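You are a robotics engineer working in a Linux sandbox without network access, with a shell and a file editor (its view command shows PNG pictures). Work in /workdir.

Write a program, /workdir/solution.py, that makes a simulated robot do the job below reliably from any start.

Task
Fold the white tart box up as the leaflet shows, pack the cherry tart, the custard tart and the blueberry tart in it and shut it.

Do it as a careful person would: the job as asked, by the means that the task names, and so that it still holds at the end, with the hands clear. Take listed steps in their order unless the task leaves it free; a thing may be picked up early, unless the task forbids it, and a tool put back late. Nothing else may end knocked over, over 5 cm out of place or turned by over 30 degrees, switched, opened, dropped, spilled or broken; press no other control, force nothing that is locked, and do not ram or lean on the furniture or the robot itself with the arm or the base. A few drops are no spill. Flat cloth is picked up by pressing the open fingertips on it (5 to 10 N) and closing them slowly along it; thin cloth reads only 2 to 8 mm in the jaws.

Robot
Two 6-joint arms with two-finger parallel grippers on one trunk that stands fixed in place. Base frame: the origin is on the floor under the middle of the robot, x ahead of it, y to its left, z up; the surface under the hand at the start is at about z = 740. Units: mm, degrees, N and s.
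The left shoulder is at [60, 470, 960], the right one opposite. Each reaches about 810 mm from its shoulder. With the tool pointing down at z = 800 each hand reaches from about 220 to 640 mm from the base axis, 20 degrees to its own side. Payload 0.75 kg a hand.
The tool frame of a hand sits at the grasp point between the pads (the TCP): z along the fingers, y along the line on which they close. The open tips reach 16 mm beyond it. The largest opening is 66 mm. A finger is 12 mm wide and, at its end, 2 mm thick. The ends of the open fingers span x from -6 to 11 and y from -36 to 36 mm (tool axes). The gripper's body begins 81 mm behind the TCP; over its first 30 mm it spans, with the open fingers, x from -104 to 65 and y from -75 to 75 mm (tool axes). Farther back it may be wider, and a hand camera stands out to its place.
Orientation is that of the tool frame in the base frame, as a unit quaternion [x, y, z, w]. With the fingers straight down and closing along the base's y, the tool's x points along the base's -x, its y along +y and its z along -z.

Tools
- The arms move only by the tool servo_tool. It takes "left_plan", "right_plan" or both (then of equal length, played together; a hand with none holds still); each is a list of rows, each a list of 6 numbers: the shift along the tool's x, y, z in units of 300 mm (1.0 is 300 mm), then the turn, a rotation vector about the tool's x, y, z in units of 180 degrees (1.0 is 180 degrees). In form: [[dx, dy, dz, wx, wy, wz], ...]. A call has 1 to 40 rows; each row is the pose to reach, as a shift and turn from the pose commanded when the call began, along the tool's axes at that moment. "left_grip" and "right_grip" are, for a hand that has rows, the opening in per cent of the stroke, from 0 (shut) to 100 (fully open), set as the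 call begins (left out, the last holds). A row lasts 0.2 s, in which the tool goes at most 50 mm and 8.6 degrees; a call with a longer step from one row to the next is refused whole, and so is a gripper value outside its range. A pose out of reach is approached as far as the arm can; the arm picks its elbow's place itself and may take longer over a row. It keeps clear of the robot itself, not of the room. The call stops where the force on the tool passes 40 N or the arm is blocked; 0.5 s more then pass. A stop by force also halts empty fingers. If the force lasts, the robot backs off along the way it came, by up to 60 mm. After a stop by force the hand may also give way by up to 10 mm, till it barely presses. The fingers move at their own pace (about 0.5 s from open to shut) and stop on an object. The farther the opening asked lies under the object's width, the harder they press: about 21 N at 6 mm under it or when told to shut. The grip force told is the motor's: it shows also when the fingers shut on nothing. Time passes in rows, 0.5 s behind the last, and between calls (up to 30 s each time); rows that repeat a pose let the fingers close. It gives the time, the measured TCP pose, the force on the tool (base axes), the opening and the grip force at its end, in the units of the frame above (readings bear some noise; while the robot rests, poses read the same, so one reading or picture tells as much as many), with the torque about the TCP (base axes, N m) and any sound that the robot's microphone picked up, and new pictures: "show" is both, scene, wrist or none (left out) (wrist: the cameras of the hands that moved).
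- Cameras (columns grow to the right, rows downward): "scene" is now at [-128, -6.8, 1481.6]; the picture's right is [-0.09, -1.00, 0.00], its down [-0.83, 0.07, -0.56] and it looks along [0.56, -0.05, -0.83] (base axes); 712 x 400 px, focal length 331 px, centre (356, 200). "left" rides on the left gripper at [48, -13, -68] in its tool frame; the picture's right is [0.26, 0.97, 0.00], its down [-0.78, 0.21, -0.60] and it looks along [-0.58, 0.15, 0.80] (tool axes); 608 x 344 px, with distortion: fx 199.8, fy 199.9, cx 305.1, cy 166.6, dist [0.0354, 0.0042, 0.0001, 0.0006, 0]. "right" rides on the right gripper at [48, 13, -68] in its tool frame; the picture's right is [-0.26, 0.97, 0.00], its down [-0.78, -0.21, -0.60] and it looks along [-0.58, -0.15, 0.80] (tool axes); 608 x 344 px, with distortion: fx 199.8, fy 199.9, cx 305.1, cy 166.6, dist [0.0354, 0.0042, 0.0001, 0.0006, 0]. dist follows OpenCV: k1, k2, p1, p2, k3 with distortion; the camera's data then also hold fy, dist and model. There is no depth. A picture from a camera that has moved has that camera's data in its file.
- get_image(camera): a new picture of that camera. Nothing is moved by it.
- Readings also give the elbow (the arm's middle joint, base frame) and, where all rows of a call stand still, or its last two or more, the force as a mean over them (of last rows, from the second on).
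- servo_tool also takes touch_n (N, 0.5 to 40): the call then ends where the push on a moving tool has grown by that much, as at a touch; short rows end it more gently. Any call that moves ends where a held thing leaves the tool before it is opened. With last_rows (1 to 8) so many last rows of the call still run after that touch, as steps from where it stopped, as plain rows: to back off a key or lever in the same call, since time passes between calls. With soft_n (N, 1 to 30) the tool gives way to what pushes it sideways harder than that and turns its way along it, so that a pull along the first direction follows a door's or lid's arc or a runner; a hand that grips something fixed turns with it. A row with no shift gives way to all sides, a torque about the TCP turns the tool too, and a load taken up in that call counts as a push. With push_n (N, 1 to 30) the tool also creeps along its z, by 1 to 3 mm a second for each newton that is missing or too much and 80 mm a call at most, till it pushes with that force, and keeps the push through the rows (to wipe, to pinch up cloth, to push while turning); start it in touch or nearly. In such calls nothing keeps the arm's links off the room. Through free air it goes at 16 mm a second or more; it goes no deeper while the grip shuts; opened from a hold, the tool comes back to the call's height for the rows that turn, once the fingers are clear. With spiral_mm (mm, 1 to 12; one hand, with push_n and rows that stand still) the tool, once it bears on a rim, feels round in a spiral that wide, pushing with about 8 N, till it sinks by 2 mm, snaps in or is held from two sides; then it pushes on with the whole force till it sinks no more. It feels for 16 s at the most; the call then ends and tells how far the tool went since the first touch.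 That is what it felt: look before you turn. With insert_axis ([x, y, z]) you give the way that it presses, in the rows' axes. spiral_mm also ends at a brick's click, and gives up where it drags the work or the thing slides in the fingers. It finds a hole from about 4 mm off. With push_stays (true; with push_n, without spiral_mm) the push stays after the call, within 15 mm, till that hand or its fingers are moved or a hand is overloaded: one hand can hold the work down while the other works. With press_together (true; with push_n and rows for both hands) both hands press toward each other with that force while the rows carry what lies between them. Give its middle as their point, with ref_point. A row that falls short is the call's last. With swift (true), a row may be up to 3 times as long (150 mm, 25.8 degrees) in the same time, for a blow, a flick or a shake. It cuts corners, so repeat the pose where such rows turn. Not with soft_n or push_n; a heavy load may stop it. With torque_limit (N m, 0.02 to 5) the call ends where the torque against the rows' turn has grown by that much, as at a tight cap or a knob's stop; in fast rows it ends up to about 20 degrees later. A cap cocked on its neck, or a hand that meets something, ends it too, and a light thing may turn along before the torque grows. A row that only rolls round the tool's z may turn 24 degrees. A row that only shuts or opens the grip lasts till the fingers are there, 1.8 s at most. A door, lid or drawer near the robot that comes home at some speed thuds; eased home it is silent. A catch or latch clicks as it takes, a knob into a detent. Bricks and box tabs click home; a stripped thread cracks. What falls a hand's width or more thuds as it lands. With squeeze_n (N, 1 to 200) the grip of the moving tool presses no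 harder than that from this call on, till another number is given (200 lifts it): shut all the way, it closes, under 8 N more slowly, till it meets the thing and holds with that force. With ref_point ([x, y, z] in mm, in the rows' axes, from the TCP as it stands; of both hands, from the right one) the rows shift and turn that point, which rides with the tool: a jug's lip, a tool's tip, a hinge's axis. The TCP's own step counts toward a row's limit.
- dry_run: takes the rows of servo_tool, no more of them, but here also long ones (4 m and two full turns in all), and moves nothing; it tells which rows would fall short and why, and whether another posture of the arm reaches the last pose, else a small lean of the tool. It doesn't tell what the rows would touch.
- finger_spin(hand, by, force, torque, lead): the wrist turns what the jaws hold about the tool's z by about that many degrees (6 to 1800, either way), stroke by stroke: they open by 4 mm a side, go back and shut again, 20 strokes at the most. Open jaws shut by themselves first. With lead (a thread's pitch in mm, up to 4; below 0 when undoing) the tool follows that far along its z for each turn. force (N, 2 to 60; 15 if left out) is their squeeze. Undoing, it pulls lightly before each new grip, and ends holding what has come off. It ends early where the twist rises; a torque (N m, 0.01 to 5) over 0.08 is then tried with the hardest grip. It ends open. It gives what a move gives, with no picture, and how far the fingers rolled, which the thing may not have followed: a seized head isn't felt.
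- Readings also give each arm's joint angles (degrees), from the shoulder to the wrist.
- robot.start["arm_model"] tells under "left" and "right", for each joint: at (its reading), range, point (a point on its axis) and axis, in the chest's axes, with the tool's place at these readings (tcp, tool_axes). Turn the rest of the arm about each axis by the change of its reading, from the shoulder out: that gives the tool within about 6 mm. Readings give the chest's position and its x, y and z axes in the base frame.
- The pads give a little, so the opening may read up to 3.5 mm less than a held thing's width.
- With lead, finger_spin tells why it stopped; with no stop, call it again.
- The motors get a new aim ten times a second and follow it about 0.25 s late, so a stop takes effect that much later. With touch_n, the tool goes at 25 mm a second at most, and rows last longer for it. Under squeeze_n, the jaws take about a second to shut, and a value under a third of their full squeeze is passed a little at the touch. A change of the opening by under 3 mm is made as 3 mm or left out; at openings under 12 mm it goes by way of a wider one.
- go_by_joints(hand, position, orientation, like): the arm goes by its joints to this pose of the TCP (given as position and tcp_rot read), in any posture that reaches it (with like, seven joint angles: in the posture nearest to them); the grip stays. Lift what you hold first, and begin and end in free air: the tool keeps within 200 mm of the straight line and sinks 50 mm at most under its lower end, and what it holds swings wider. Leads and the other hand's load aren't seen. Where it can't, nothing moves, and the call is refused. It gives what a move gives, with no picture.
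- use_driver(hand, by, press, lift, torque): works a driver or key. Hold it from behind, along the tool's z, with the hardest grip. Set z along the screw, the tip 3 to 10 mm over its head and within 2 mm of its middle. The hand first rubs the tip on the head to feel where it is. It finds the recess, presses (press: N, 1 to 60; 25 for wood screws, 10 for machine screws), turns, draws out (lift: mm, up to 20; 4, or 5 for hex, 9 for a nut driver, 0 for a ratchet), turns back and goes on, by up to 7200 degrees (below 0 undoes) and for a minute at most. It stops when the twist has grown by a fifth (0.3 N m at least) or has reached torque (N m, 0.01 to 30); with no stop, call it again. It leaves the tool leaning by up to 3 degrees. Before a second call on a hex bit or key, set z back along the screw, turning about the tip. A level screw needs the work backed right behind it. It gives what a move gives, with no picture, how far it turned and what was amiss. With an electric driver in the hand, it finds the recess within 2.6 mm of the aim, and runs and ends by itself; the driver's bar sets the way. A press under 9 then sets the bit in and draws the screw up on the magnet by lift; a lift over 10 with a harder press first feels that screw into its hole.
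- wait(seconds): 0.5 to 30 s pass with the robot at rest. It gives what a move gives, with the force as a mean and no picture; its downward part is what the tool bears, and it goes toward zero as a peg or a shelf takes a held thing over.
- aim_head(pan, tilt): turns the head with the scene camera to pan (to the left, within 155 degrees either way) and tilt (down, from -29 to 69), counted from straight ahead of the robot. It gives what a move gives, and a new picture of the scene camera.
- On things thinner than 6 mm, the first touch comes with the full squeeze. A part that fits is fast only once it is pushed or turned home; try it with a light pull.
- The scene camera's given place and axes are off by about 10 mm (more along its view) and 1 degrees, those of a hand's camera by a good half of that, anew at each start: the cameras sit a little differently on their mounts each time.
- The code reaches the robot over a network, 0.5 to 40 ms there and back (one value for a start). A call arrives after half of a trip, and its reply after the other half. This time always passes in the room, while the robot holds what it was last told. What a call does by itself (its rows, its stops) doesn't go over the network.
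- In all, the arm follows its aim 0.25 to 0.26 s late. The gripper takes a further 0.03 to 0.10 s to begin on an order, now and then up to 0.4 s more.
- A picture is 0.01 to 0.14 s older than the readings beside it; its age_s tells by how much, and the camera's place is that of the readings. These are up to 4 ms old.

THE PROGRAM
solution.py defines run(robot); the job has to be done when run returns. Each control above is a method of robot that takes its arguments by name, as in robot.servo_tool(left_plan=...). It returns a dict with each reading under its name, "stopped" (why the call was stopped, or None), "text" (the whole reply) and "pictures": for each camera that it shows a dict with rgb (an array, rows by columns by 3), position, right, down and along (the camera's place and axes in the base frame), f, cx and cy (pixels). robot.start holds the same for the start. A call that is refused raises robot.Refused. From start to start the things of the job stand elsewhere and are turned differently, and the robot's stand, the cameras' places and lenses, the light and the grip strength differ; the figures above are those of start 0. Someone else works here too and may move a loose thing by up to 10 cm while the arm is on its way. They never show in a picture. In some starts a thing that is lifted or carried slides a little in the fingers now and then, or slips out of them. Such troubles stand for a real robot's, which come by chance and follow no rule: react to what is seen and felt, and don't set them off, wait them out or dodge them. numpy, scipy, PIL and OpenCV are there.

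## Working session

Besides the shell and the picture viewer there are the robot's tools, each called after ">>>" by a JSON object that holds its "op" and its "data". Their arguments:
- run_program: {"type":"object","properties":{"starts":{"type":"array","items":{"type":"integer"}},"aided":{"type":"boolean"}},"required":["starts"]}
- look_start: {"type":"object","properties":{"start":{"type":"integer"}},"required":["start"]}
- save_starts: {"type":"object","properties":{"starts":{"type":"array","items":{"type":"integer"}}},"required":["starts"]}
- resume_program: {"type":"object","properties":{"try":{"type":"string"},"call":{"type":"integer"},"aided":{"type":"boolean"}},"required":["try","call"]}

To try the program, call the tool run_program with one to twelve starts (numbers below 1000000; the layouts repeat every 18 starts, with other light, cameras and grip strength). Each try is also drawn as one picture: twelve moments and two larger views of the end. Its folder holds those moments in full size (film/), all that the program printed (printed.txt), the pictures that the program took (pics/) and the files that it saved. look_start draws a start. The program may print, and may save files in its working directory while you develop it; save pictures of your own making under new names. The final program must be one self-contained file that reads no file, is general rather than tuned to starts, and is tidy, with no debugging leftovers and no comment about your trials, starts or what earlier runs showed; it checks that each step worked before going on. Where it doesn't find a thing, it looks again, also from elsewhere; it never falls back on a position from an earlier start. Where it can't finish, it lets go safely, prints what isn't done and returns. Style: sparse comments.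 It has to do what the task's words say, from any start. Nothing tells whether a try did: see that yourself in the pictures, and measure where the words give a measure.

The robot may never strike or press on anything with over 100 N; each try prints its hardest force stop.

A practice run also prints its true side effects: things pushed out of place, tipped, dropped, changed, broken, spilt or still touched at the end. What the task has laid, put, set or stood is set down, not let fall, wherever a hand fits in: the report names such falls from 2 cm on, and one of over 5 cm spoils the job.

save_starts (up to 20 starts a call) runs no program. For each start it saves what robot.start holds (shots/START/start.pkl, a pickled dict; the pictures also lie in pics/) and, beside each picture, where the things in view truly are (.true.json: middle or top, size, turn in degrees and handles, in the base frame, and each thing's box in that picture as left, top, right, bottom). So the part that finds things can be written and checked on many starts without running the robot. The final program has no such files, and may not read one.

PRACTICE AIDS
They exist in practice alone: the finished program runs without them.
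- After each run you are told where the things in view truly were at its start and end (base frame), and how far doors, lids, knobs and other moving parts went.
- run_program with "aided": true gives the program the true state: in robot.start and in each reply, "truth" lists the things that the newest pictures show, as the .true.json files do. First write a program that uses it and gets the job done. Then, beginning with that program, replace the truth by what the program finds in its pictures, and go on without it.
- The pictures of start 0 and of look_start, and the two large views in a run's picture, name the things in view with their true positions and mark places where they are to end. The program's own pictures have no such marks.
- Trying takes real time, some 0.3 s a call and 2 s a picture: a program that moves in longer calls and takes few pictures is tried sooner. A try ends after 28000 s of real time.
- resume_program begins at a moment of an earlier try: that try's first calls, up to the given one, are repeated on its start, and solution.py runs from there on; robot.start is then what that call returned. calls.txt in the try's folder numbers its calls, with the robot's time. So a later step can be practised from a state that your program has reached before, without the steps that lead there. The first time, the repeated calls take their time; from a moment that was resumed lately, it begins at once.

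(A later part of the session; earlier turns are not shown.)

```bash
cd /workdir && wc -l src/*.py && cat src/e_job.py
```

```text
   425 src/a_base.py
    91 src/b_box.py
   404 src/c_see.py
   334 src/d_plan.py
    40 src/dev.py
   946 src/e_job.py
     4 src/f_run.py
     1 src/s.py
    92 src/x1.py
  2337 total


# ---------------------------------------------------------------- moving the tarts and the box

PAD = TIP - [0, 0, 8]
JAWS = np.array([[(-13, -OPEN / 2, -78), (13, OPEN / 2, TIP[2])]])
TURNS = np.array(sorted(range(-90, 91, 15), key=abs))
SPOTS = [[-38, -26, 0], [32, -26, 0], [0, 28, 0]] + [[x, y, 0] for x in (-44, 0, 40) for y in (-38, 0, 38)]
BENCH, FRONT_BENCH = (435, -15, -82), (395, -30, -80)
EAR_IN = 74
SIDES_UP = {'far side': 90, 'far front ear': -36, 'far back ear': -36, 'near side': 90}
LATER = [Box(flat_pose(*BENCH), SIDES_UP), Box(flat_pose(*FRONT_BENCH), {**SIDES_UP, 'near front ear': 90})]
PLACES = [(x, y, yaw) for x in range(395, 456, 20) for y in (-45, -30, -15, 0, 20, 40, 60, 80)
          for yaw in (-88, -82, -76, -70)]
RUN_UP = np.array([[200, -25, 0], [345, -25, 0], [345, 25, 0], [200, 25, 0]])  # where the right hand comes in low


def stretch(P):
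    return np.min([norm(P - shoulder(hand)[:2], axis=-1) for hand in SIGN], 0)


def shared(spot):
    return all(norm(spot - shoulder(hand)[:2]) < 650 for hand in SIGN)


class Carrier(Looker):
    def __init__(self, robot):
        super().__init__(robot)
        self.stuck = set()  # tarts that no hand can set aside for now

    def see_to(self, what, done, action, guesses=(), tries=5):
        """Repeat an action until a look shows that it has worked. By what it has felt, the action may give
        narrower guesses for that look."""
        for attempt in range(tries):
            if done():
                return
            try:
                felt = action(attempt)
            except Failed as trouble:
                print('%s: %s' % (what, trouble))
                self.clear_hands()
                felt = None
            self.look(*felt or guesses)
        if not done():
            raise Failed('could not ' + what)

    def grasp_room(self, hand, kind, T):
        if block_gap(JAWS, tf(inv(T), self.things([kind]))) < 0:
            return -999
        return self.ease(hand, [shift(0, 0, 68) @ T, T], OPEN - 3, [kind])

    def grasps(self, hand, kind, centre, height, axis=UP):
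        """Poses with the pads across a tart's rim, at each slant and spin of the hand, and the room that each has."""
        if abs(axis[2]) > .9:
            turns = [bearing(shoulder(hand)[:2] - centre) + TURNS]
        else:
            turns = [[bearing(axis)], [bearing(-axis)]]
        return [best([flat_pose(*centre + 5 * axis[:2], turn) @ place(ry(slant) @ DOWN @ rz(spin), height * UP, PAD)
                      for turn in some], partial(self.grasp_room, hand, kind))
                for some in turns for slant in (8, 16, 24, 33, 42) for spin in (180, 0)]

    def pad_height(self, centre, tilt):
        inside = abs(tf(inv(self.box.base), [*centre, TABLE])[:2]).max() < 80
        return np.interp(tilt, [11, 34, 66, 97, 180], [13, 21, 22, 26, 9]) + CARD * inside

    def ways(self, kind, start, axis=UP):
        """A function that gives, for a goal, the hand and its two poses to take a tart there, and their room.
        A tart that has fallen over is set down so that it tips back."""
        picks = {hand: self.grasps(hand, kind, start, self.pad_height(start, tilt_of(axis)), axis) for hand in SIGN}
        limit = np.interp(tilt_of(axis), [0, 66, 180], [11, 34, 97])

        def way(goal):
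            found, level = [(None, -999)], self.pad_height(goal, 0)
            for hand in [hand for hand in picks if max(room for _, room in picks[hand]) > TIGHT]:
                for (pick, first), (put, second) in product(picks[hand], self.grasps(hand, kind, goal, level)):
                    tilt = tilt_of(put[:3, :3] @ pick[:3, :3].T @ axis)
                    awkward = tilt_of(-pick[:3, 2]) + tilt_of(-put[:3, 2]) + 4 * max(0, tilt + 11 - limit)
                    if tilt < limit:
                        put = shift(0, 0, self.pad_height(goal, tilt) - level) @ put
                        found.append(((hand, pick, put), min(0, first, second) - awkward / 12))
            return max(found, key=lambda way: way[1])
        return way

    def way_in(self, kind):
        """How a hand slides a far tart toward itself, with the pads as little short of its middle as can be."""
        def way(hand, turn, slant):
            frame = flat_pose(*centre, bearing(shoulder(hand)[:2] - centre) + turn)
            return hand, *[frame @ place(ry(a) @ DOWN @ rz(180), [x, 0, 15], PAD)
                           for a, x in ((slant, short), (42, short + 45))]

        centre = self.tarts[kind]
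        for short in (0, 5, 10, 15, 20):
            found = best([way(*how) for how in product(SIGN, TURNS, (42, 50))],
                         lambda way: min(self.grasp_room(way[0], kind, T) for T in way[1:]))
            if found[1] > TIGHT + 5:
                break
        return found

    def come_down(self, kind, hand, pick):
        """Bring a hand down over a tart; gives the pose to take it in, or None if it is not in its place."""
        def seen_elsewhere():
            start, axis = self.tarts[kind], self.axes[kind]
            self.check_tart(hand, kind)
            sight = unit([*start, TABLE + 20] - tf(self.arm[hand].pose, [48, 0, -68]))
            return norm(np.cross([*self.tarts[kind] - start, 0], sight)) > 13 or self.axes[kind] @ axis < .95

        offset = shift(*-self.tarts[kind], 0) @ pick
        self.retreat(OTHER[hand])
        self.hover(hand, pick, 75, grip=OPEN, squeeze_n=200)
        if seen_elsewhere():
            return None
        pick = shift(*self.tarts[kind], 0) @ offset
        self.go(hand, shift(0, 0, 26 + 20 * self.fallen(kind)) @ pick)
        self.settle(hand)
        return None if seen_elsewhere() or kind in self.unsure else pick

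    def move_tart(self, kind, choose):
        """Carry a tart by the way that `choose` picks; one that is too far out for that is slid nearer first."""
        for _ in range(5):
            found = choose(self.ways(kind, self.tarts[kind], self.axes[kind]))
            far = found[1] < TIGHT and stretch(self.tarts[kind]) > 680 and not self.fallen(kind)
            hand, pick, put = need(self.way_in(kind) if far else found)
            pick = self.come_down(kind, hand, pick)
            if pick is None:
                if kind in self.unsure or self.packed(kind):
                    break
            elif far:
                self.pinch(kind, hand, pick)
                self.go(hand, put, step=6, free=False)
                self.set_down(hand, put, 0)
                self.find_tarts()
            else:
                self.carry(kind, hand, pick, put)
                return self.check_tart(hand, kind)
        raise Failed('the %s tart is not where it seemed to be' % kind)

    def holds(self, hand):
        return 35 < self.arm[hand].width < 57

    def pinch(self, kind, hand, pick):
        """Take a tart softly by its sides."""
        self.go(hand, pick, step=8)
        self.unsure.add(kind)
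        self.go(hand, pick, grip=30, squeeze_n=3, hold=8)
        if not self.holds(hand):
            self.set_down(hand, pick, 0)
            raise Failed('the fingers have missed the %s tart' % kind)

    def carry(self, kind, hand, pick, put):
        arm, base = self.arm[hand], self.box.base
        self.pinch(kind, hand, pick)
        del self.tarts[kind]
        passing = np.linspace(tf(pick, PAD), tf(put, PAD), 40)
        height = 70 if norm(self.things(())[:, None, :2] - passing[:, :2], axis=2).min() < 45 else 30
        try:
            self.hover(hand, put, height, carrying=True)
            share, box = self.follow(base, [self.view('scene')], ()) if height > 30 else (1, self.box)
            self.box_at(box.base)
            if not self.holds(hand):
                raise Failed('the %s tart has slipped out of the fingers' % kind)
            if share < .3 or apart(base, box.base, (0, 0, 0))[0] > 8:
                raise NoRoom('the box has moved')
            self.set_down(hand, put)
        except Failed as trouble:
            if self.holds(hand) and 'left the tool' not in str(trouble):
                self.hover(hand, pick, height, carrying=True)
                self.set_down(hand, pick)
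            raise
        finally:
            self.tarts[kind] = tf(arm.goal, PAD)[:2]

    def set_down(self, hand, T, above=24):
        if above:
            self.go(hand, shift(0, 0, above) @ T, carrying=True)
            self.settle(hand)
            self.go(hand, T, step=8, carrying=True)
        self.go(hand, T, grip=OPEN - 3, squeeze_n=200, hold=2)
        self.rise(hand, 90)

    def clearance(self, boxes, passing=()):
        """How far each cell of the table is from the ground that some boxes and the work on them take up."""
        ground = [outline for box in [*boxes, *passing] for outline in box.corners()]
        ground += [tf(box.base, RUN_UP) for box in boxes if box.angle['near front ear'] > EAR_IN > box.angle['front']]
        return self.room.grid.distance(self.room.grid.paint(ground))

    def stuck_gap(self, *ground):
        return min([self.room.grid.read(self.clearance(*ground), self.tarts[kind])[0] - 37 for kind in self.stuck],
                   default=99)

    def free_spots(self, kind, clearance):
        """Places on the table for a tart, the nearest first."""
        grid, start = self.room.grid, self.tarts[kind]
        free = ((clearance > 48) & (self.room.edge > 38) & (self.room.obstacle > 65) & (stretch(grid.points) < 655)
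                & (grid.points[..., 0] > 285) & (grid.points[..., 1] < 330))
        for other in set(self.tarts) - {kind}:
            free &= norm(grid.points - self.tarts[other], axis=2) > 63
        spots = grid.points[free]
        while len(spots):
            spot = spots[(norm(spots - start, axis=1) + 2 * np.maximum(stretch(spots) - 600, 0)).argmin()]
            spots = spots[norm(spots - spot, axis=1) > 25]
            yield spot

    def set_aside(self, kind, *clearances):
        """Put a tart on free ground, or where the other hand can take it over."""
        def choose(way):
            rate = lambda spot: way(spot)[1] + 8
            found = best([spot for some in clearances for spot in islice(self.free_spots(kind, some), 12)], rate)
            if found[1] < TIGHT and not shared(self.tarts[kind]):
                found = best(islice(filter(shared, self.free_spots(kind, self.clearance([self.box]))), 12), rate)
            return found if found[1] < TIGHT else way(found[0])

        self.move_tart(kind, choose)

    def clear_way(self, route):
        """Set aside the tarts that lie in the way of the box, or that its walls would put out of reach."""
        def in_the_way(kind):
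            least, present = (self.room.grid.read(some, self.tarts[kind]) for some in (now, self.clearance([self.box])))
            near = least < (min(29, present - 4) if kind in self.stuck else 38)
            return (near or self.fallen(kind) and kind not in self.stuck) and not self.packed(kind)

        boxes = [Box(base, self.box.angle) for base in route]
        now = self.clearance(boxes[-1:], boxes)
        early = self.box.angle['far side'] > 70 > self.box.angle['near side']
        remote = {kind for kind, centre in self.tarts.items() if early and stretch(centre) > 662}
        for _ in range(9):
            blocking = list(filter(in_the_way, self.tarts))
            if not (blocking or remote):
                return
            kind = min(blocking or remote, key=lambda kind: self.tarts[kind][1])
            remote.discard(kind)
            self.clear_hands()
            try:
                self.set_aside(kind, self.clearance(boxes[-1:] + LATER, boxes), now)
            except Failed as trouble:
                print('set the %s tart aside: %s' % (kind, trouble))
                if blocking and isinstance(trouble, NoRoom):
                    self.stuck.add(kind)
                    break
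            self.find_tarts()
        raise Failed('the tarts are in the way')

    def pack(self, kind):
        """Put a tart in the box, or nearer to it if no hand gets it there in one go."""
        def choose(way):
            others = [centre for other, centre in self.tarts.items() if other != kind]
            goal = best(tf(self.box.base, SPOTS)[:, :2], lambda spot: norm(others - spot, axis=1).min() - 58)[0]
            found = way(goal)
            if found[1] < -20:
                spots = sorted(self.free_spots(kind, self.clearance([self.box])), key=lambda spot: norm(spot - goal))
                relay, room = best(spots[:25], lambda spot: min(way(spot)[1] + 12, self.ways(kind, spot)(goal)[1] + 18))
                return way(relay) if room > found[1] + 18 else found
            return found

        if self.fallen(kind):
            self.set_aside(kind, self.clearance([self.box]))
        else:
            self.move_tart(kind, choose)

    def pick_rooms(self, kind):
        centre, axis = self.tarts[kind], self.axes[kind]
        height = self.pad_height(centre, tilt_of(axis))
        yield max(room for hand in SIGN for _, room in self.grasps(hand, kind, centre, height, axis)) + 10

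    def pack_tarts(self):
        for _ in range(14):
            self.find_tarts()
            left = [kind for kind in TARTS if not self.packed(kind)]
            if not left:
                return
            cramped = False
            try:
                self.pack(left[0])
            except Failed as trouble:
                print('pack the %s tart: %s' % (left[0], trouble))
                cramped = isinstance(trouble, NoRoom)
            self.clear_hands()
            self.look()
            if cramped:
                self.bring(partial(self.pick_rooms, left[0]))
        raise Failed('could not pack the %s tart' % left[0])

    def drag(self, route):
        """Press on the flat box with the open fingertips and draw it along."""
        hand, arm = 'left', self.arm['left']
        spots = [place(rz(spin) @ DOWN, [x, y, CARD])
                 for y in (0, -50) for x in (-60, 0, 50) for spin in (0, 180, 90, 270)]
        spot = need(best(spots, lambda T: self.ease(hand, [base @ T for base in route[::4]], 50)))
        T = self.approach(hand, spot, grip=50)
        self.go(hand, shift(0, 0, 6) @ T)
        self.settle(hand)
        self.go(hand, T, press=8, rows=3)
        self.go(hand, route[-1] @ spot, step=10, turn=3)
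        self.insist(hand)
        arm.goal = arm.pose
        self.go(hand, shift(0, 0, 4) @ arm.goal, press=0)
        self.rise(hand, 90)

    def slide(self, route):
        """Take the box by its far side and slide it along."""
        hand = 'left'
        side = Box(np.eye(4), self.box.angle).frames()['far side']
        grasps = [place(ry(lean) @ DOWN @ rz(spin), tf(side, [x, 108.5, CARD / 2]))
                  for lean in (0, -10, 10, -20, -30) for x in (-30, -55, 0, 30) for spin in (0, 180)]
< truncated lines 314-658 >
...holder, width=50 * (end == 'back'))
            return self.twist(hand, ear)

        for ear in ears:
            self.see_to('fold the ' + ear, lambda: self.box.angle[ear] > EAR_IN, action, [span(ear, -52, 108)])
        self.clear_hands()

    def at_front(self, turn, finger, x, z, slant, width=0):
        """The right hand with its jaws along the box; finger 1 is the one ahead, -1 the one behind."""
        return self.box.base @ place(ry(slant) @ DOWN @ rz(turn), [x, 0, z], fingertip(-finger * np.sign(turn), width))

    def curling_turn(self):
        return best((90, -90), lambda turn: self.ease('right', [
            self.at_front(turn, 1, 215, 4, 45), self.at_front(turn, -1, 91, 41, 0, 40),
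            self.at_front(turn, -1, 91, 2, 0, 30)], 30, CREASES))

    def raise_front(self, turn):
        """Stand the front wall up, with one finger behind it and the other over the inner wall."""
        hand, angle = 'right', self.box.angle
        lead, trail = partial(self.at_front, turn, 1), partial(self.at_front, turn, -1)
        stroke = lambda *path: self.go(hand, *[lead(x, z, 45) for x, z in path], step=6, free=False)
        if angle['front'] > 30 and angle['top'] + angle['inner'] > 70:
            self.go(hand, self.approach(hand, inv(self.box.base) @ trail(150, 50, 45, 46), 110, grip=46), step=15)
            return self.jaws_at(turn, (116, 27, 45, 46), (103, 34, 45, 46), (88, 36, 45, 46), (88, 40, 45, 32))
        if angle['front'] < 15:
            self.go(hand, self.approach(hand, inv(self.box.base) @ lead(216, 3.5, 45), grip=0), step=15)
            self.settle(hand)
            stroke((191, 3.5))
            stroke((187, 17), (180, 32), (167, 48))
        else:
            self.approach(hand, inv(self.box.base) @ lead(200, 20, 45), 130, grip=0)
            stroke((200, 20))
        stroke((165, 4), (143, 3))
        stroke((140, 14), (133, 28), (122, 40), (110, 48), (100, 51))
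        self.jaws_at(turn, (103, 55, 45, 13), (101, 52, 45, 28))
        for x, z in ((76, 70), (70, 64), (67, 56), (70, 57)):
            self.go(hand, lead(x, z, 45, 28), step=5, free=False)

    def jaws_at(self, turn, *steps):
        """Lead the right hand's outer fingertip along the front wall: x, z, slant and opening for each step."""
        for x, z, slant, width in steps:
            T = self.at_front(turn, -1, x, z, slant, width)
            self.go('right', T, grip=width, step=8, turn=4, rows=3, free=False)

    def curl_front(self, turn):
        """Curl the front wall up and the inner wall over and down."""
        hand, trail, jaws = 'right', partial(self.at_front, turn, -1), partial(self.jaws_at, turn)
        self.raise_front(turn)
        # The narrow top of the wall is creased first, or the inner wall would take all of the bending.
        jaws((88, 44, 45, 22), (87, 46, 45, 16))
        for force in (8, 14, 19):
            self.go(hand, trail(87, 46, 45, 16), press=force, at=fingertip(-np.sign(turn), 16), rows=3, hold=2)
        self.wait(4)
        self.go(hand, trail(89, 46, 45, 16), press=0, rows=3, free=False)
        jaws((92, 40, 40, 26), (95, 33, 22, 38), (94, 25, 0, 42))

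    def seat_tabs(self, turn):
        """Squeeze the foot of the double wall, which brings the tabs over their slots, and pull it down."""
        hand, trail, jaws = 'right', partial(self.at_front, turn, -1), partial(self.jaws_at, turn)
        jaws((93, 15, 0, 35), (92, 9, 0, 30), (92, 7, 0, 23), (92, 7, 0, 16), (92, 8, 0, 10))
        self.go(hand, trail(91, 9, 0, 9), grip=0, rows=3, hold=3, free=False)
        for force in (8, 14, 20, 26):
            if self.clicks < 2:
                self.go(hand, trail(91, 6, 0, 9), press=force, rows=3, hold=2)
        self.go(hand, trail(91, 8, 0, 9), press=0, rows=3, free=False)
        jaws((95, 9, 0, 20))
        self.go(hand, trail(95, 90, 0, 20), free=False)
        self.box.angle.update(LOCKED)

    def press_top(self):
        self.clear_hands()
        self.hold('right', 86, 20, 55, OPEN)
        for force in (22, 27, 30):
            if self.clicks < 2:
                self.go('right', self.arm['right'].goal, press=force, rows=4, hold=3)
        self.clear_hands()

    def lock_front(self):
        def rooms():
            yield self.room.support(tf(self.box.base, [92, 0, 0])) - 33
            yield from self.hold_rooms('left', -50, 30)
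            yield self.curling_turn()[1]

        def action(attempt):
            curled = self.box.angle['inner'] > 85
            if curled and attempt % 2:
                return self.press_top()
            if attempt > 1 and not curled:
                self.raise_inner()
            self.bring(rooms)
            self.hold('left', -50, 30, width=30)
            turn = need(self.curling_turn())
            if curled:
                T = self.approach('right', inv(self.box.base) @ self.at_front(turn, -1, 99, 25, 0, 42), grip=42)
                self.go('right', T, step=15)
            else:
                self.curl_front(turn)
            self.seat_tabs(turn)

        self.clicks = 0
        self.see_to('lock the front wall', lambda: self.clicks > 1, action, [FRONT_STATES], 8)
        self.box.angle.update(LOCKED)
        self.clear_hands()


# ---------------------------------------------------------------- the lid

SHUT = {'back': 88., 'lid': 93., 'flap': 86.}
BACK_STATES = [{'back': back, 'lid': lid} for back in range(0, 57, 4) for lid in (0, 6, 12, 18)]
TUCKED_OR_NOT = ([Hidden(lid=lid, flap=92) for lid in (81, 85, 89)]
                 + [{'lid': lid, 'flap': flap} for lid in (77, 81, 85, 89) for flap in (52, 40, 25, 10)])
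LID_STATES = [[Hidden(SHUT)] + [{'back': back, 'lid': lid, 'flap': flap} for back in range(34, 89, 6)
                                for lid in range(0, 91, 6) for flap in (56, 10)],
              [Hidden({'near wing': 91})] + span('near wing', 0, 24),
              [Hidden({'far wing': 91})] + span('far wing', 0, 24)]


class Job(Folder):
    def behind(self, x, z, tilt, width=OPEN):
        """The left hand from behind the box, its jaws one above the other and the upper fingertip at x, z."""
        return self.box.base @ place(ry(-tilt) @ DOWN @ rz(-90), [x, 0, z], fingertip(-1, width))

    def under_lid(self, radius, angle, tilt, width=OPEN):
        """The same with the fingertip under the lid, which is in line with the back wall."""
        x, z = -89 - radius * cos(angle) - 3 * sin(angle), 1.5 + radius * sin(angle) - 3 * cos(angle)
        return self.behind(x, z, tilt, width)

    def under_flap(self, depth):
        """The same with the jaws shut and their tip below the flap's edge, or some way in under it."""
        x, _, z = tf(Box(np.eye(4), self.box.angle).frames()['flap'], [-356, 0, 0])
        slope = deg(np.arctan2(z, -89 - x))
        x, z = x + depth * cos(slope) - 16 * sin(slope), max(3.5, z - depth * sin(slope) - 16 * cos(slope))
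        return self.behind(x, z, np.interp(z, [5, 50], [45, 60]), 0), slope

    def raise_back(self):
        """A finger gets under the flap, lifts the lid, slides down it and stands the back wall up."""
        hand, under = 'left', self.under_lid
        ready = inv(self.box.base) @ self.under_flap(-18)[0]
        self.go(hand, self.approach(hand, ready, tf(ready, TIP)[2] + 100, grip=0), step=15)
        self.settle(hand)
        T, now = self.under_flap(9)
        self.go(hand, T, step=6, free=False)
        lift = (254, 6, 48), (250, 14, 58), (238, 30, 62), (215, max(45, now + 1), 67)
        self.go(hand, *[under(*step, 0) for step in lift if step[1] > now], step=10, free=False)
        self.go(hand, under(195, 60, 70), grip=OPEN, step=12)
        self.go(hand, under(100, 66, 70), step=12)
        self.go(hand, under(92, 80, 70), under(92, 95, 70), step=6)
        self.wait(12)
        self.go(hand, *[under(100, a, 72) for a in (80, 65, 55)], under(135, 42, 75), step=10)
        self.go(hand, under(150, 36, 75), self.behind(-320, 110, 75), step=12)
        self.box.angle['back'] = 41.

    def lid_rooms(self):
        yield from self.hold_rooms('right', 80, 45, 60)
        yield self.ease('left', [self.under_lid(238, 30, 62, 0), self.under_lid(195, 60, 70),
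                                 self.behind(-320, 110, 75), self.under_lid(92, 95, 70)], OPEN, CREASES)
        yield self.tucking_turn()[1]

    def open_lid(self):
        def rooms():
            yield self.ease('left', [self.under_flap(depth)[0] for depth in (-18, 9)], 0, CREASES) + 15
            yield from self.lid_rooms()

        def action(attempt):
            if self.box.angle['flap'] < 20 and self.box.angle['back'] < 6:
                self.bring(lambda: [self.lifting_stance('left', 'flap')[0][1]])
                self.lift_edge('left', 'flap', attempt)
                return [span('flap', 0, 72)]
            self.bring(rooms)
            self.hold('right', 30, 15)
            self.raise_back()

        self.see_to('raise the back wall', lambda: self.box.angle['back'] > 33, action,
                    [BACK_STATES, span('flap', 0, 48)], 12)

    def fold_in(self, name, enough):
        """Fold a wing or the flap of the raised lid. As a wing is twisted, the fingers bend the flap back."""
        def rooms():
            yield from self.hold_rooms('right', 30, 15)
            yield self.twisting_grasp('left', name)[1] + 6

        def action(_):
            self.bring(rooms)
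            self.hold('right', 30, 15)
            felt = self.twist('left', name)
            return felt and [span('flap', -12, 12)] * (name != 'flap') + felt

        self.see_to('fold the ' + name, lambda: self.box.angle[name] > enough, action,
                    [BACK_STATES, span('flap', -12, 80), span(name, 0, 108)], 6)

    def at_flap(self, turn, elevation, fold):
        """The right hand astride the flap's crease, one fingertip on the lid and one on the flap, and its opening."""
        def lid(u, v):
            return -89 + u * cos(elevation) - v * sin(elevation), 54.5 + u * sin(elevation) + v * cos(elevation)

        x, z = lid(168.4 + 32 * cos(fold) + 1.5 * sin(fold), 1.5 * cos(fold) - 32 * sin(fold))
        back, up = np.subtract(lid(143, 1.5), (x, z)) * [-1, 1]
        width = np.hypot(back, up)
        return self.at_front(turn, -1, x, z, max(25, deg(np.arctan2(up, back))), width), width

    def tucking_turn(self):
        return best((90, -90), lambda turn: self.ease('right', [self.at_flap(turn, *state)[0] for state in
                                                                ((42, 60), (20, 112), (12, 108))], 50, CREASES))

    def tip_lid(self):
        """The left hand tips the lid over and stays behind the box, while the right one pins it."""
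        under = partial(self.under_lid, width=54)
        self.hold('right', 83, 45, 57, 40)
        self.go('left', self.approach('left', inv(self.box.base) @ self.behind(-320, 110, 75), 200, grip=54))
        self.go('left', under(150, 36, 75), under(135, 42, 75), under(100, 55, 72), under(92, 70, 70),
                under(92, 90, 70), step=8)
        self.go('left', *[self.behind(-92 + 54 * cos(t), 44 + 54 * sin(t), t, 54) for t in (70, 60, 50, 40)], step=3)
        self.box.angle.update({'back': 90., 'lid': 56., 'near back ear': 90., 'far back ear': 90.})
        T = self.arm['right'].goal
        self.go('right', shift(0, 0, 4) @ T, press=0, rows=2)
        self.go('right', T @ shift(0, 0, -30), shift(0, 0, -25) @ T @ shift(0, 0, -90))
        self.rise('right', 190)
        self.look(span('lid', 24, 76), span('flap', 0, 80))
        if self.box.angle['lid'] < 44:
            raise Failed('the lid does not tip over')

    def tuck_flap(self, turn):
        """The right hand bends the flap in and brings the lid down until the flap is behind the inner wall."""
        hand, fold = 'right', min(self.box.angle['flap'], 62)
        self.swing(hand, self.at_flap(turn, 42, fold)[0], grip=62)
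        self.settle(hand, 1.5)
        for state in ((30, 62), (25, 80), (22, 97), (21, 118), (17, 118), (12, 112)):
            T, width = self.at_flap(turn, *state)
            self.go(hand, T, grip=width, step=5, turn=4, rows=3, free=False)
        # Were the jaws opened first, the lid would rise and let the flap out.
        self.go(hand, self.at_front(turn, 1, 51, 82, 35, width), self.at_front(turn, 1, 51, 75, 20, width), free=False)
        self.go(hand, self.at_front(turn, 1, 51, 73, 20, 56), grip=56, rows=4, free=False)
        self.box.angle.update(back=88., lid=85., flap=92.)

    def tucked(self):
        return self.box.angle['back'] + self.box.angle['lid'] > 160 and self.box.angle['flap'] > 75

    def close_lid(self, attempt):
        if not self.tucked():
            self.bring(self.lid_rooms)
        turn = need(self.tucking_turn())
        on_lid = lambda z: self.at_front(turn, 1, 51, z, 20, 56)
        if self.tucked():
            self.approach('right', inv(self.box.base) @ on_lid(73), grip=56)
        else:
            self.tip_lid()
            self.tuck_flap(turn)
            self.look(TUCKED_OR_NOT)
        if self.tucked() or attempt > 1:
            self.go('right', on_lid(60), step=4, free=False)
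            self.go('right', on_lid(55), press=8, at=fingertip(-np.sign(turn), 56), rows=4)
            self.wait(10)
            self.box.angle.update(SHUT)
            if not self.parked('left'):
                self.go('left', self.arm['left'].goal @ shift(0, 0, -60), step=10)
            self.go('right', on_lid(62), press=0, rows=3)
        self.rise('right', 110 if self.tucked() else 200)
        self.clear_hands()
        self.wait(5)

    def is_shut(self):
        angle = self.box.angle
        return self.tucked() and angle['back'] + angle['lid'] > 175 and min(angle['near wing'], angle['far wing']) > 70

    def bench_rooms(self):
        yield self.lifting_stance('right', 'inner')[0][1]
        yield from self.side_rooms('near side')

    def fold_box(self):
        self.get_bearings()
        self.fold_side('far side')
        self.bring(self.bench_rooms)
        if self.surveys < 2:
            self.survey(6)
        self.fold_side('near side')
        self.raise_inner()
        self.fold_ears('front')
        self.lock_front()
        self.fold_ears('back')
        self.open_lid()
        self.fold_in('far wing', 83)
        self.fold_in('near wing', 83)
        self.fold_in('flap', 50)
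        self.clear_hands()

    def shut_box(self):
        self.see_to('shut the lid', self.is_shut, self.close_lid, LID_STATES, 4)

    def do(self):
        stages = {'fold the box': self.fold_box, 'pack the tarts': self.pack_tarts, 'shut the box': self.shut_box}
        for i, stage in enumerate(stages.values()):
            try:
                stage()
            except Exception as trouble:
                print('Not done: %s (%s).' % (', '.join(list(stages)[i:]), trouble))
                with suppress(Exception):
                    self.clear_hands()
                return
        print('The box is folded, packed and shut.')
```

```bash
cd /workdir && sed -n 312,660p src/e_job.py
```

```text
            self.settle(hand, 2)
        finally:
            self.box_at(min(route, key=lambda base: sum(apart(base @ grasp, self.arm[hand].pose))))
        self.go(hand, route[-1] @ grasp, grip=30, hold=2, free=False)
        self.rise(hand, 90)

    def route(self, goal):
        """Poses of the box on its way to a goal, near the robot and clear of the leaflet."""
        def at(t, dip, power):
            x, y, _ = (start + (goal - start) * t)[:3, 3]
            return flat_pose(x - dip * sin(180 * t), y, yaw_of(start) + turn * t ** power)

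        def room(route):
            rooms = [min(self.gap_at(base), self.room.support(base[:2, 3]) - 55, base[0, 3] - min(335, start[0, 3]))
                     for base in route[2:]]
            passing = self.stuck_gap([], [Box(base, self.box.angle) for base in route])
            return min(*rooms, 3 * (passing - min(0, self.stuck_gap([self.box]))) + 12)

        start = self.box.base
        turn = wrap(yaw_of(goal) - yaw_of(start))
        dips = [1.4 * abs(turn), .7 * abs(turn), 0, 40]
        return best([[at(t, dip, power) for t in np.linspace(0, 1, 17)] for dip in dips for power in (.6, 1, 2, 4)],
                    room)[0]

    def gap_at(self, base):
        return self.room.gap(Box(base, self.box.angle).rims()) - 18

    def room_at(self, base, rooms):
        """The least of the rooms that a step would have with the box elsewhere, and no tart or other hand about."""
        box = self.box
        self.box, self.alone = Box(base, box.angle), True
        least = min(self.room.support(base[:2, 3]) - 50, self.stuck_gap([self.box]))
        for room in rooms():
            least = min(least, room)
            if least < -40:
                break
        self.box, self.alone = box, False
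        return least

    def better_place(self, rooms, bench):
        """Where a step has more room than it has now, if it needs more."""
        start = self.box.base
        here = self.room_at(start, rooms)
        if here > -8:
            return None
        if self.box.angle['far side'] < 70:
            shifts = [(x, y) for x in range(-120, 121, 20) for y in range(-160, 161, 20)]
            places = [shift(*d, 0) @ start for d in sorted(shifts, key=norm)]
        else:
            places = [flat_pose(*p) for p in sorted(PLACES, key=lambda p: norm(np.subtract(p, bench) * [1, 1, 3]))]
        goal, there = best([base for base in places if self.gap_at(base) > 0],
                           lambda base: self.room_at(base, rooms) - 4)
        return goal if there > here + 2 else None

    def bring(self, rooms, bench=BENCH):
        """Get the box to where a step has room, and the tarts out of its way."""
        self.stuck = set()
        for attempt in range(7):
            goal = self.better_place(rooms, bench) if attempt < 6 else None
            try:
                if goal is None:
                    self.clear_way([self.box.base])
                    astray = min(norm(self.box.base[:2, 3] - known[:2]) for known in self.calibration.places)
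                    if astray > 160 and self.box.angle['back'] < 25:
                        self.survey(6)
                    return
                self.find_tarts()
                route = self.route(goal)
                self.clear_way(route)
                self.drag(route) if self.box.angle['far side'] < 70 else self.slide(route)
            except Failed as trouble:
                print('make room: %s' % trouble)
                self.clear_hands()
            self.look()
        raise Failed('no room can be made for the next step')


# ---------------------------------------------------------------- folding

def fingertip(side, width=OPEN):
    return TIP + [0, side * width / 2, 0]


class Stance:
    """Poses of a hand that rolls about its inner fingertip, which stands just behind a crease."""

    def __init__(self, box, name, along, flip, lean, inset):
        self.box, self.name, self.flip = box, name, flip
        self.foot = np.array([along, -inset, 0.])
        self.R = ry(lean) @ DOWN @ rz(90 - 90 * flip)
        self.floor = CARD

    def frame(self):
        return self.box.crease(self.name) @ shift(0, 0, -CARD / 2)

    def at(self, width):
        return fingertip(-self.flip, width)

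    def pose(self, roll, width, height=CARD):
        return self.frame() @ place(rx(roll) @ self.R, self.foot + [0, 0, height + self.floor - CARD], self.at(width))

    def settle_on(self, T, width):
        """Take the place where the fingertip has come to stand; gives the hand's roll there."""
        p = tf(inv(self.frame()) @ T, self.at(width))
        self.foot[:2], self.floor = p[:2], p[2]
        return deg(np.arcsin(self.flip * T[2, 1]))


STANDS = {'far side': (-45, -65, -15, 15, 45, 65), 'near side': (45, 65, 25, 0, -25, -50), 'flap': (0, 30, -30),
          'inner': (0, -20, 20, -50, 50)}
# For each kind of panel: its holds (slant, place along the crease, radius), the squeeze, the angle to twist it to,
# the seconds to keep it there, and the angle that it springs back to. The flap's spring is to hold the lid shut.
TWISTS = {'ear': ([(-slant, 11, 40 - slant / 8) for slant in (10, 20, 0, 30, -10, -20)], 18, 150, 4, 88.),
          'wing': ([(slant, 37, 36) for slant in (30, 25, 20, 15, 10)], 200, 157, 12, 91.),
          'flap': ([(slant, along, 24) for slant in (60, 52, 68, 45) for along in (0, -25)], 200, 122, .5, 58.)}
FRONT = ('front', 'top', 'inner')
FRONT_STATES = [LOCKED] + [{'front': a, 'top': share * a, 'inner': b}
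                           for a in range(0, 61, 6) for share in (0, .6, 1) for b in (18, 36, 54, 70)]


class Folder(Carrier):
    def __init__(self, robot):
        super().__init__(robot)
        self.lifted, self.shallow = set(), set()

    def stance(self, hand, name, inset, rolls, spare=0):
        """How the hand best stands astride a crease, one fingertip `inset` behind it, and the room that it has."""
        def room(stance):
            outer = tf(stance.pose(0, OPEN), fingertip(stance.flip))
            poses = [stance.pose(0, OPEN, 90)] + [stance.pose(roll, width) for roll, width in rolls]
            return min(2 * (self.room.support(outer) - 16), self.ease(hand, poses, OPEN, (name, 'inner')) + spare)

        return best([Stance(self.box, name, along, flip, lean, inset)
                     for lean in (0, 6, -6, 12, -12) for along in STANDS[name] for flip in (1, -1)], room)

    def lifting_stance(self, hand, name, slips=0):
        """After slips the hand stands closer to the crease, or more upright at the cost of some room."""
        reach, angle = (51, 40) if name == 'inner' else (length_of(name), 53)
        inset = 3.5 if slips % 2 else min(11, 62 - reach)
        rolls = [(-4, OPEN), (angle / 2, 60), (angle, 60)]
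        return self.stance(hand, name, inset, rolls, 12 * (slips % 4 > 1)), reach, angle

    def folding_stance(self, hand, name):
        """A side is folded to 154 degrees, from where it springs back to upright."""
        last = 48
        inset = (length_of(name) * sin(16) + CARD) / cos(last)
        if self.box.angle[name] >= 20:
            inset = min(inset, OPEN - 6 - length_of(name) * cos(self.box.angle[name]))
        return self.stance(hand, name, inset, [(0, OPEN), (last / 2, 30), (last, 12)]), inset, last

    def side_rooms(self, name):
        if self.box.angle[name] < 20:
            yield self.lifting_stance('left', name)[0][1]
        yield self.folding_stance('left', name)[0][1] + 10

    def stand(self, hand, stance, roll, width, force):
        self.approach(hand, inv(self.box.base) @ stance.pose(roll, width), 90, grip=width)
        self.go(hand, stance.pose(roll, width, 30), stance.pose(roll, width, 8), step=10)
        self.settle(hand)
        self.go(hand, stance.pose(roll, width, 3.5), press=force, rows=4, at=stance.at(width * .6))

    def roll_to(self, hand, stance, roll, width, brace=0, press=20, **options):
        """Roll about the pressed inner fingertip; brace takes part of the jaws' pull off that fingertip."""
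        self.go(hand, stance.pose(roll, width), press=press, at=stance.at(width),
                push=-brace * stance.frame()[:2, 1], turn=4, rows=2, **options)

    def drop_edge(self, hand, stance):
        arm = self.arm[hand]
        roll = stance.settle_on(arm.pose, arm.width)
        widths = np.linspace(arm.width, OPEN, 2 + int((OPEN - arm.width) / 9))[1:]
        self.roll_to(hand, stance, roll, arm.width, press=12)
        for roll, width in [(roll, w) for w in widths] + [(3, OPEN)]:
            self.roll_to(hand, stance, roll, width, press=10, grip=width)
        self.go(hand, stance.pose(3, OPEN, 10), press=0, rows=2)
        self.go(hand, stance.pose(0, OPEN, 80))

    def lift_edge(self, hand, name, attempt):
        """Raise a panel off the table: one fingertip pins the card behind the crease, the other presses on the
        panel's edge from outside and lifts it as the hand rolls."""
        arm, flat = self.arm[hand], self.box.angle[name] < 4
        found, reach, angle = self.lifting_stance(hand, name, attempt * flat)
        stance = need(found)
        width = reach - stance.foot[1] + 4
        self.stand(hand, stance, -4, width, 14)
        level = stance.settle_on(arm.pose, arm.width)
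        heights = lambda: tf(arm.pose, [fingertip(stance.flip, arm.width), stance.at(arm.width)])[:, 2]
        ground, inner = heights()
        # Shift the load to the inner fingertip until the outer one barely touches the table.
        for level in level + np.arange(1, 8) * .45:
            self.roll_to(hand, stance, level, width)
            before, (outer, inner) = inner, heights()
            ground = min(ground, outer)
            if outer > ground + .3 and inner > before - .25:
                break
        stance.settle_on(arm.pose, arm.width)
        self.roll_to(hand, stance, level, width - 4, 2, grip=reach - 10, squeeze_n=11 if flat else 7.5, hold=2)
        for roll in (level + .8, angle * .35, angle * .7, angle):
            if arm.width > reach - 6:
                self.roll_to(hand, stance, roll, arm.width - (roll > 5) * 2, 4)
        if arm.width > reach - 6 and arm.grip_force > 2.5:
            self.lifted.add(name)
        self.wait(3)
        self.drop_edge(hand, stance)

    def fold_over(self, hand, name):
        """Fold a raised side: one fingertip pins the card behind the crease, the other closes on the side and
        stands it up, and the hand rolls over with it."""
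        arm, edge = self.arm[hand], length_of(name) * cos(self.box.angle[name])
        found, inset, last = self.folding_stance(hand, name)
        stance = need(found)
        self.stand(hand, stance, -1, OPEN, 16)
        stance.settle_on(arm.pose, arm.width)
        roll, stuck = -1.5, False
        for _ in range(14):
            if arm.width < inset * cos(roll) + 17:
                break
            if stuck and roll >= last:
                return self.drop_edge(hand, stance)
            roll, aim = min(roll + 17 * stuck, last), arm.width - 7
            self.roll_to(hand, stance, roll, aim + 3 * stuck, 2, grip=aim, squeeze_n=12)
            stuck = arm.width > aim + 3.5 and arm.grip_force > 7
        self.roll_to(hand, stance, last, arm.width)
        if arm.width > 24:
            self.roll_to(hand, stance, last, arm.width / 2 + 4, grip=arm.width / 2 + 4)
        self.roll_to(hand, stance, last, 3 + inset / 5, grip=0, squeeze_n=200, hold=3)
        self.wait(5)
        self.roll_to(hand, stance, last, arm.width, press=9)
        for roll, width in ((last, arm.width + 9), (last / 2, inset + 14), (0, inset + 22)):
            self.roll_to(hand, stance, roll, width, press=9, grip=width)
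        self.go(hand, stance.pose(0, width, 10), press=0, rows=2)
        self.go(hand, stance.pose(0, width + 16, 24), stance.pose(0, width + 16, 80), grip=width + 16)
        # From a low start the jaws can't reach far enough in to push the ears out of the way.
        self.shallow = {name} if edge > 35 else set()

    def fold_side(self, name):
        """Fold a flat side so far that it stays up."""
        def action(attempt):
            self.bring(partial(self.side_rooms, name))
            if self.box.angle[name] < 20:
                self.lift_edge('left', name, attempt)
            else:
                self.fold_over('left', name)

        ears = [ear for ear in CREASES if PANELS[ear][0] == name]
        states = [{**state, **dict.fromkeys(ears, bent)} for state in span(name, 0, 108)
                  for bent in ((0, -36) if state[name] > 70 else (0,))]
        self.see_to('fold the ' + name, lambda: self.box.angle[name] > 84 and name not in self.shallow, action,
                    [states] + [span(ear, -52, 0) for ear in ears], 10)

    def raise_inner(self):
        """Make the inner wall stand off the table, so that a finger gets under it. The pictures may show too
        little of this, so it also counts that the jaws have held its edge on the way up."""
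        def action(attempt):
            self.bring(lambda: [self.lifting_stance('right', 'inner')[0][1]])
            self.lift_edge('right', 'inner', attempt)

        raised = lambda: sum(self.box.angle[name] for name in FRONT)
        self.lifted.discard('inner')
        self.clear_hands()
        self.see_to('raise the inner wall', lambda: raised() > 10 or 'inner' in self.lifted, action,
                    [span('inner', 0, 40)], 8)
        self.clear_hands()

    def holding(self, hand, x, slant, z=CARD):
        return place(ry(SIGN[hand] * slant) @ DOWN @ rz(180 * (hand == 'left')), [x, 0, z + 2])

    def hold_rooms(self, hand, x, slant, z=CARD):
        T = self.box.base @ self.holding(hand, x, slant, z)
        yield 2 * (self.room.support(tf(T, TIP)) - 18)
        yield self.ease(hand, [shift(0, 0, 60) @ T, T], 0, CREASES)

    def hold(self, hand, x, slant, z=CARD, width=0):
        """Pin the box to the table with the fingertips, the hand leaning away along it."""
        if not self.arm[hand].press:
            self.retreat(OTHER[hand])
            T = self.approach(hand, self.holding(hand, x, slant, z), grip=width)
            self.go(hand, shift(0, 0, 5) @ T)
            self.settle(hand, 1.5)
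            self.go(hand, T, press=15, rows=4)

    def held(self, name, grasp, angle):
        """The hand on a panel that it has turned to an angle; an ear draws its side upright."""
        box, parent = self.box, PANELS[name][0]
        crease = box.crease(name)
        if name.endswith('ear'):
            upright = box.crease(parent) @ pose(rx(90)) @ inv(PANELS[parent][1]) @ PANELS[name][1]
            crease = blend(crease, upright, min(1, abs(angle - box.angle[name]) / 30))
        return crease @ pose(rx(angle)) @ grasp

    def twisting_grasp(self, hand, name):
        """How the hand best takes a panel by its faces, slanted to its crease, and the room that it has."""
        def room(grasp):
            poses = [self.held(name, grasp, a) for a in np.linspace(self.box.angle[name], last, 7)]
            touching = name, PANELS[name][0], 'flap'
            return self.ease(hand, [poses[0] @ shift(0, 0, -60)] + poses, 20, touching)

        holds, _, last, _, _ = TWISTS[name.split()[-1]]
        end = -1 if name == 'flap' else np.sign(self.box.crease(name)[2, 0])
        return best([place(rz(end * slant) @ ry(-90 * end) @ rz(spin), [end * along, radius, 0])
                     for slant, along, radius in holds for spin in (90, -90)], room)

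    def twist(self, hand, name):
        """Take a panel by its faces and twist it round its crease. If the jaws kept hold, gives the angles that it
        may have sprung back to."""
        grasp, (_, force, last, seconds, rest) = need(self.twisting_grasp(hand, name)), TWISTS[name.split()[-1]]
        held = lambda *angles: [self.held(name, grasp, a) for a in angles]
        holds = lambda: self.arm[hand].width > 1.2
        back = shift(0, 0, -66)
        ready = inv(self.box.base) @ held(self.box.angle[name])[0] @ back
        self.approach(hand, ready, tf(ready, TIP)[2], grip=36)
        now = self.box.angle[name]
        self.go(hand, held(now)[0] @ back, *held(now), step=15)
        self.settle(hand, 1.5)
        self.go(hand, *held(now), grip=0, squeeze_n=force, hold=4, free=False)
        if holds():
            self.go(hand, *held(*np.linspace(now, last, 20)[1:]), free=False)
            self.wait(seconds)
            self.go(hand, *held(*np.linspace(last, rest, 8)[1:]), free=False)
            now = rest
        kept = holds()
        self.go(hand, *held(now), grip=24, hold=2, free=False)
        self.go(hand, held(now)[0] @ back)
        if kept:
            self.box.angle[name] = rest
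            return [span(name, rest - 24, rest + 20)]

    def fold_ears(self, end):
        hand, holder, bench = ('right', (-50, 30), FRONT_BENCH) if end == 'front' else ('left', (86, 30, 55), BENCH)
        ears = ['far %s ear' % end, 'near %s ear' % end]

        def rooms():
            yield from self.hold_rooms(OTHER[hand], *holder)
            yield from (self.twisting_grasp(hand, ear)[1] + 6 for ear in ears if self.box.angle[ear] < EAR_IN)

        def action(_):
            self.bring(rooms, bench)
            self.hold(OTHER[hand], *holder, width=50 * (end == 'back'))
            return self.twist(hand, ear)

        for ear in ears:
            self.see_to('fold the ' + ear, lambda: self.box.angle[ear] > EAR_IN, action, [span(ear, -52, 108)])
        self.clear_hands()

    def at_front(self, turn, finger, x, z, slant, width=0):
        """The right hand with its jaws along the box; finger 1 is the one ahead, -1 the one behind."""
        return self.box.base @ place(ry(slant) @ DOWN @ rz(turn), [x, 0, z], fingertip(-finger * np.sign(turn), width))

    def curling_turn(self):
        return best((90, -90), lambda turn: self.ease('right', [
```

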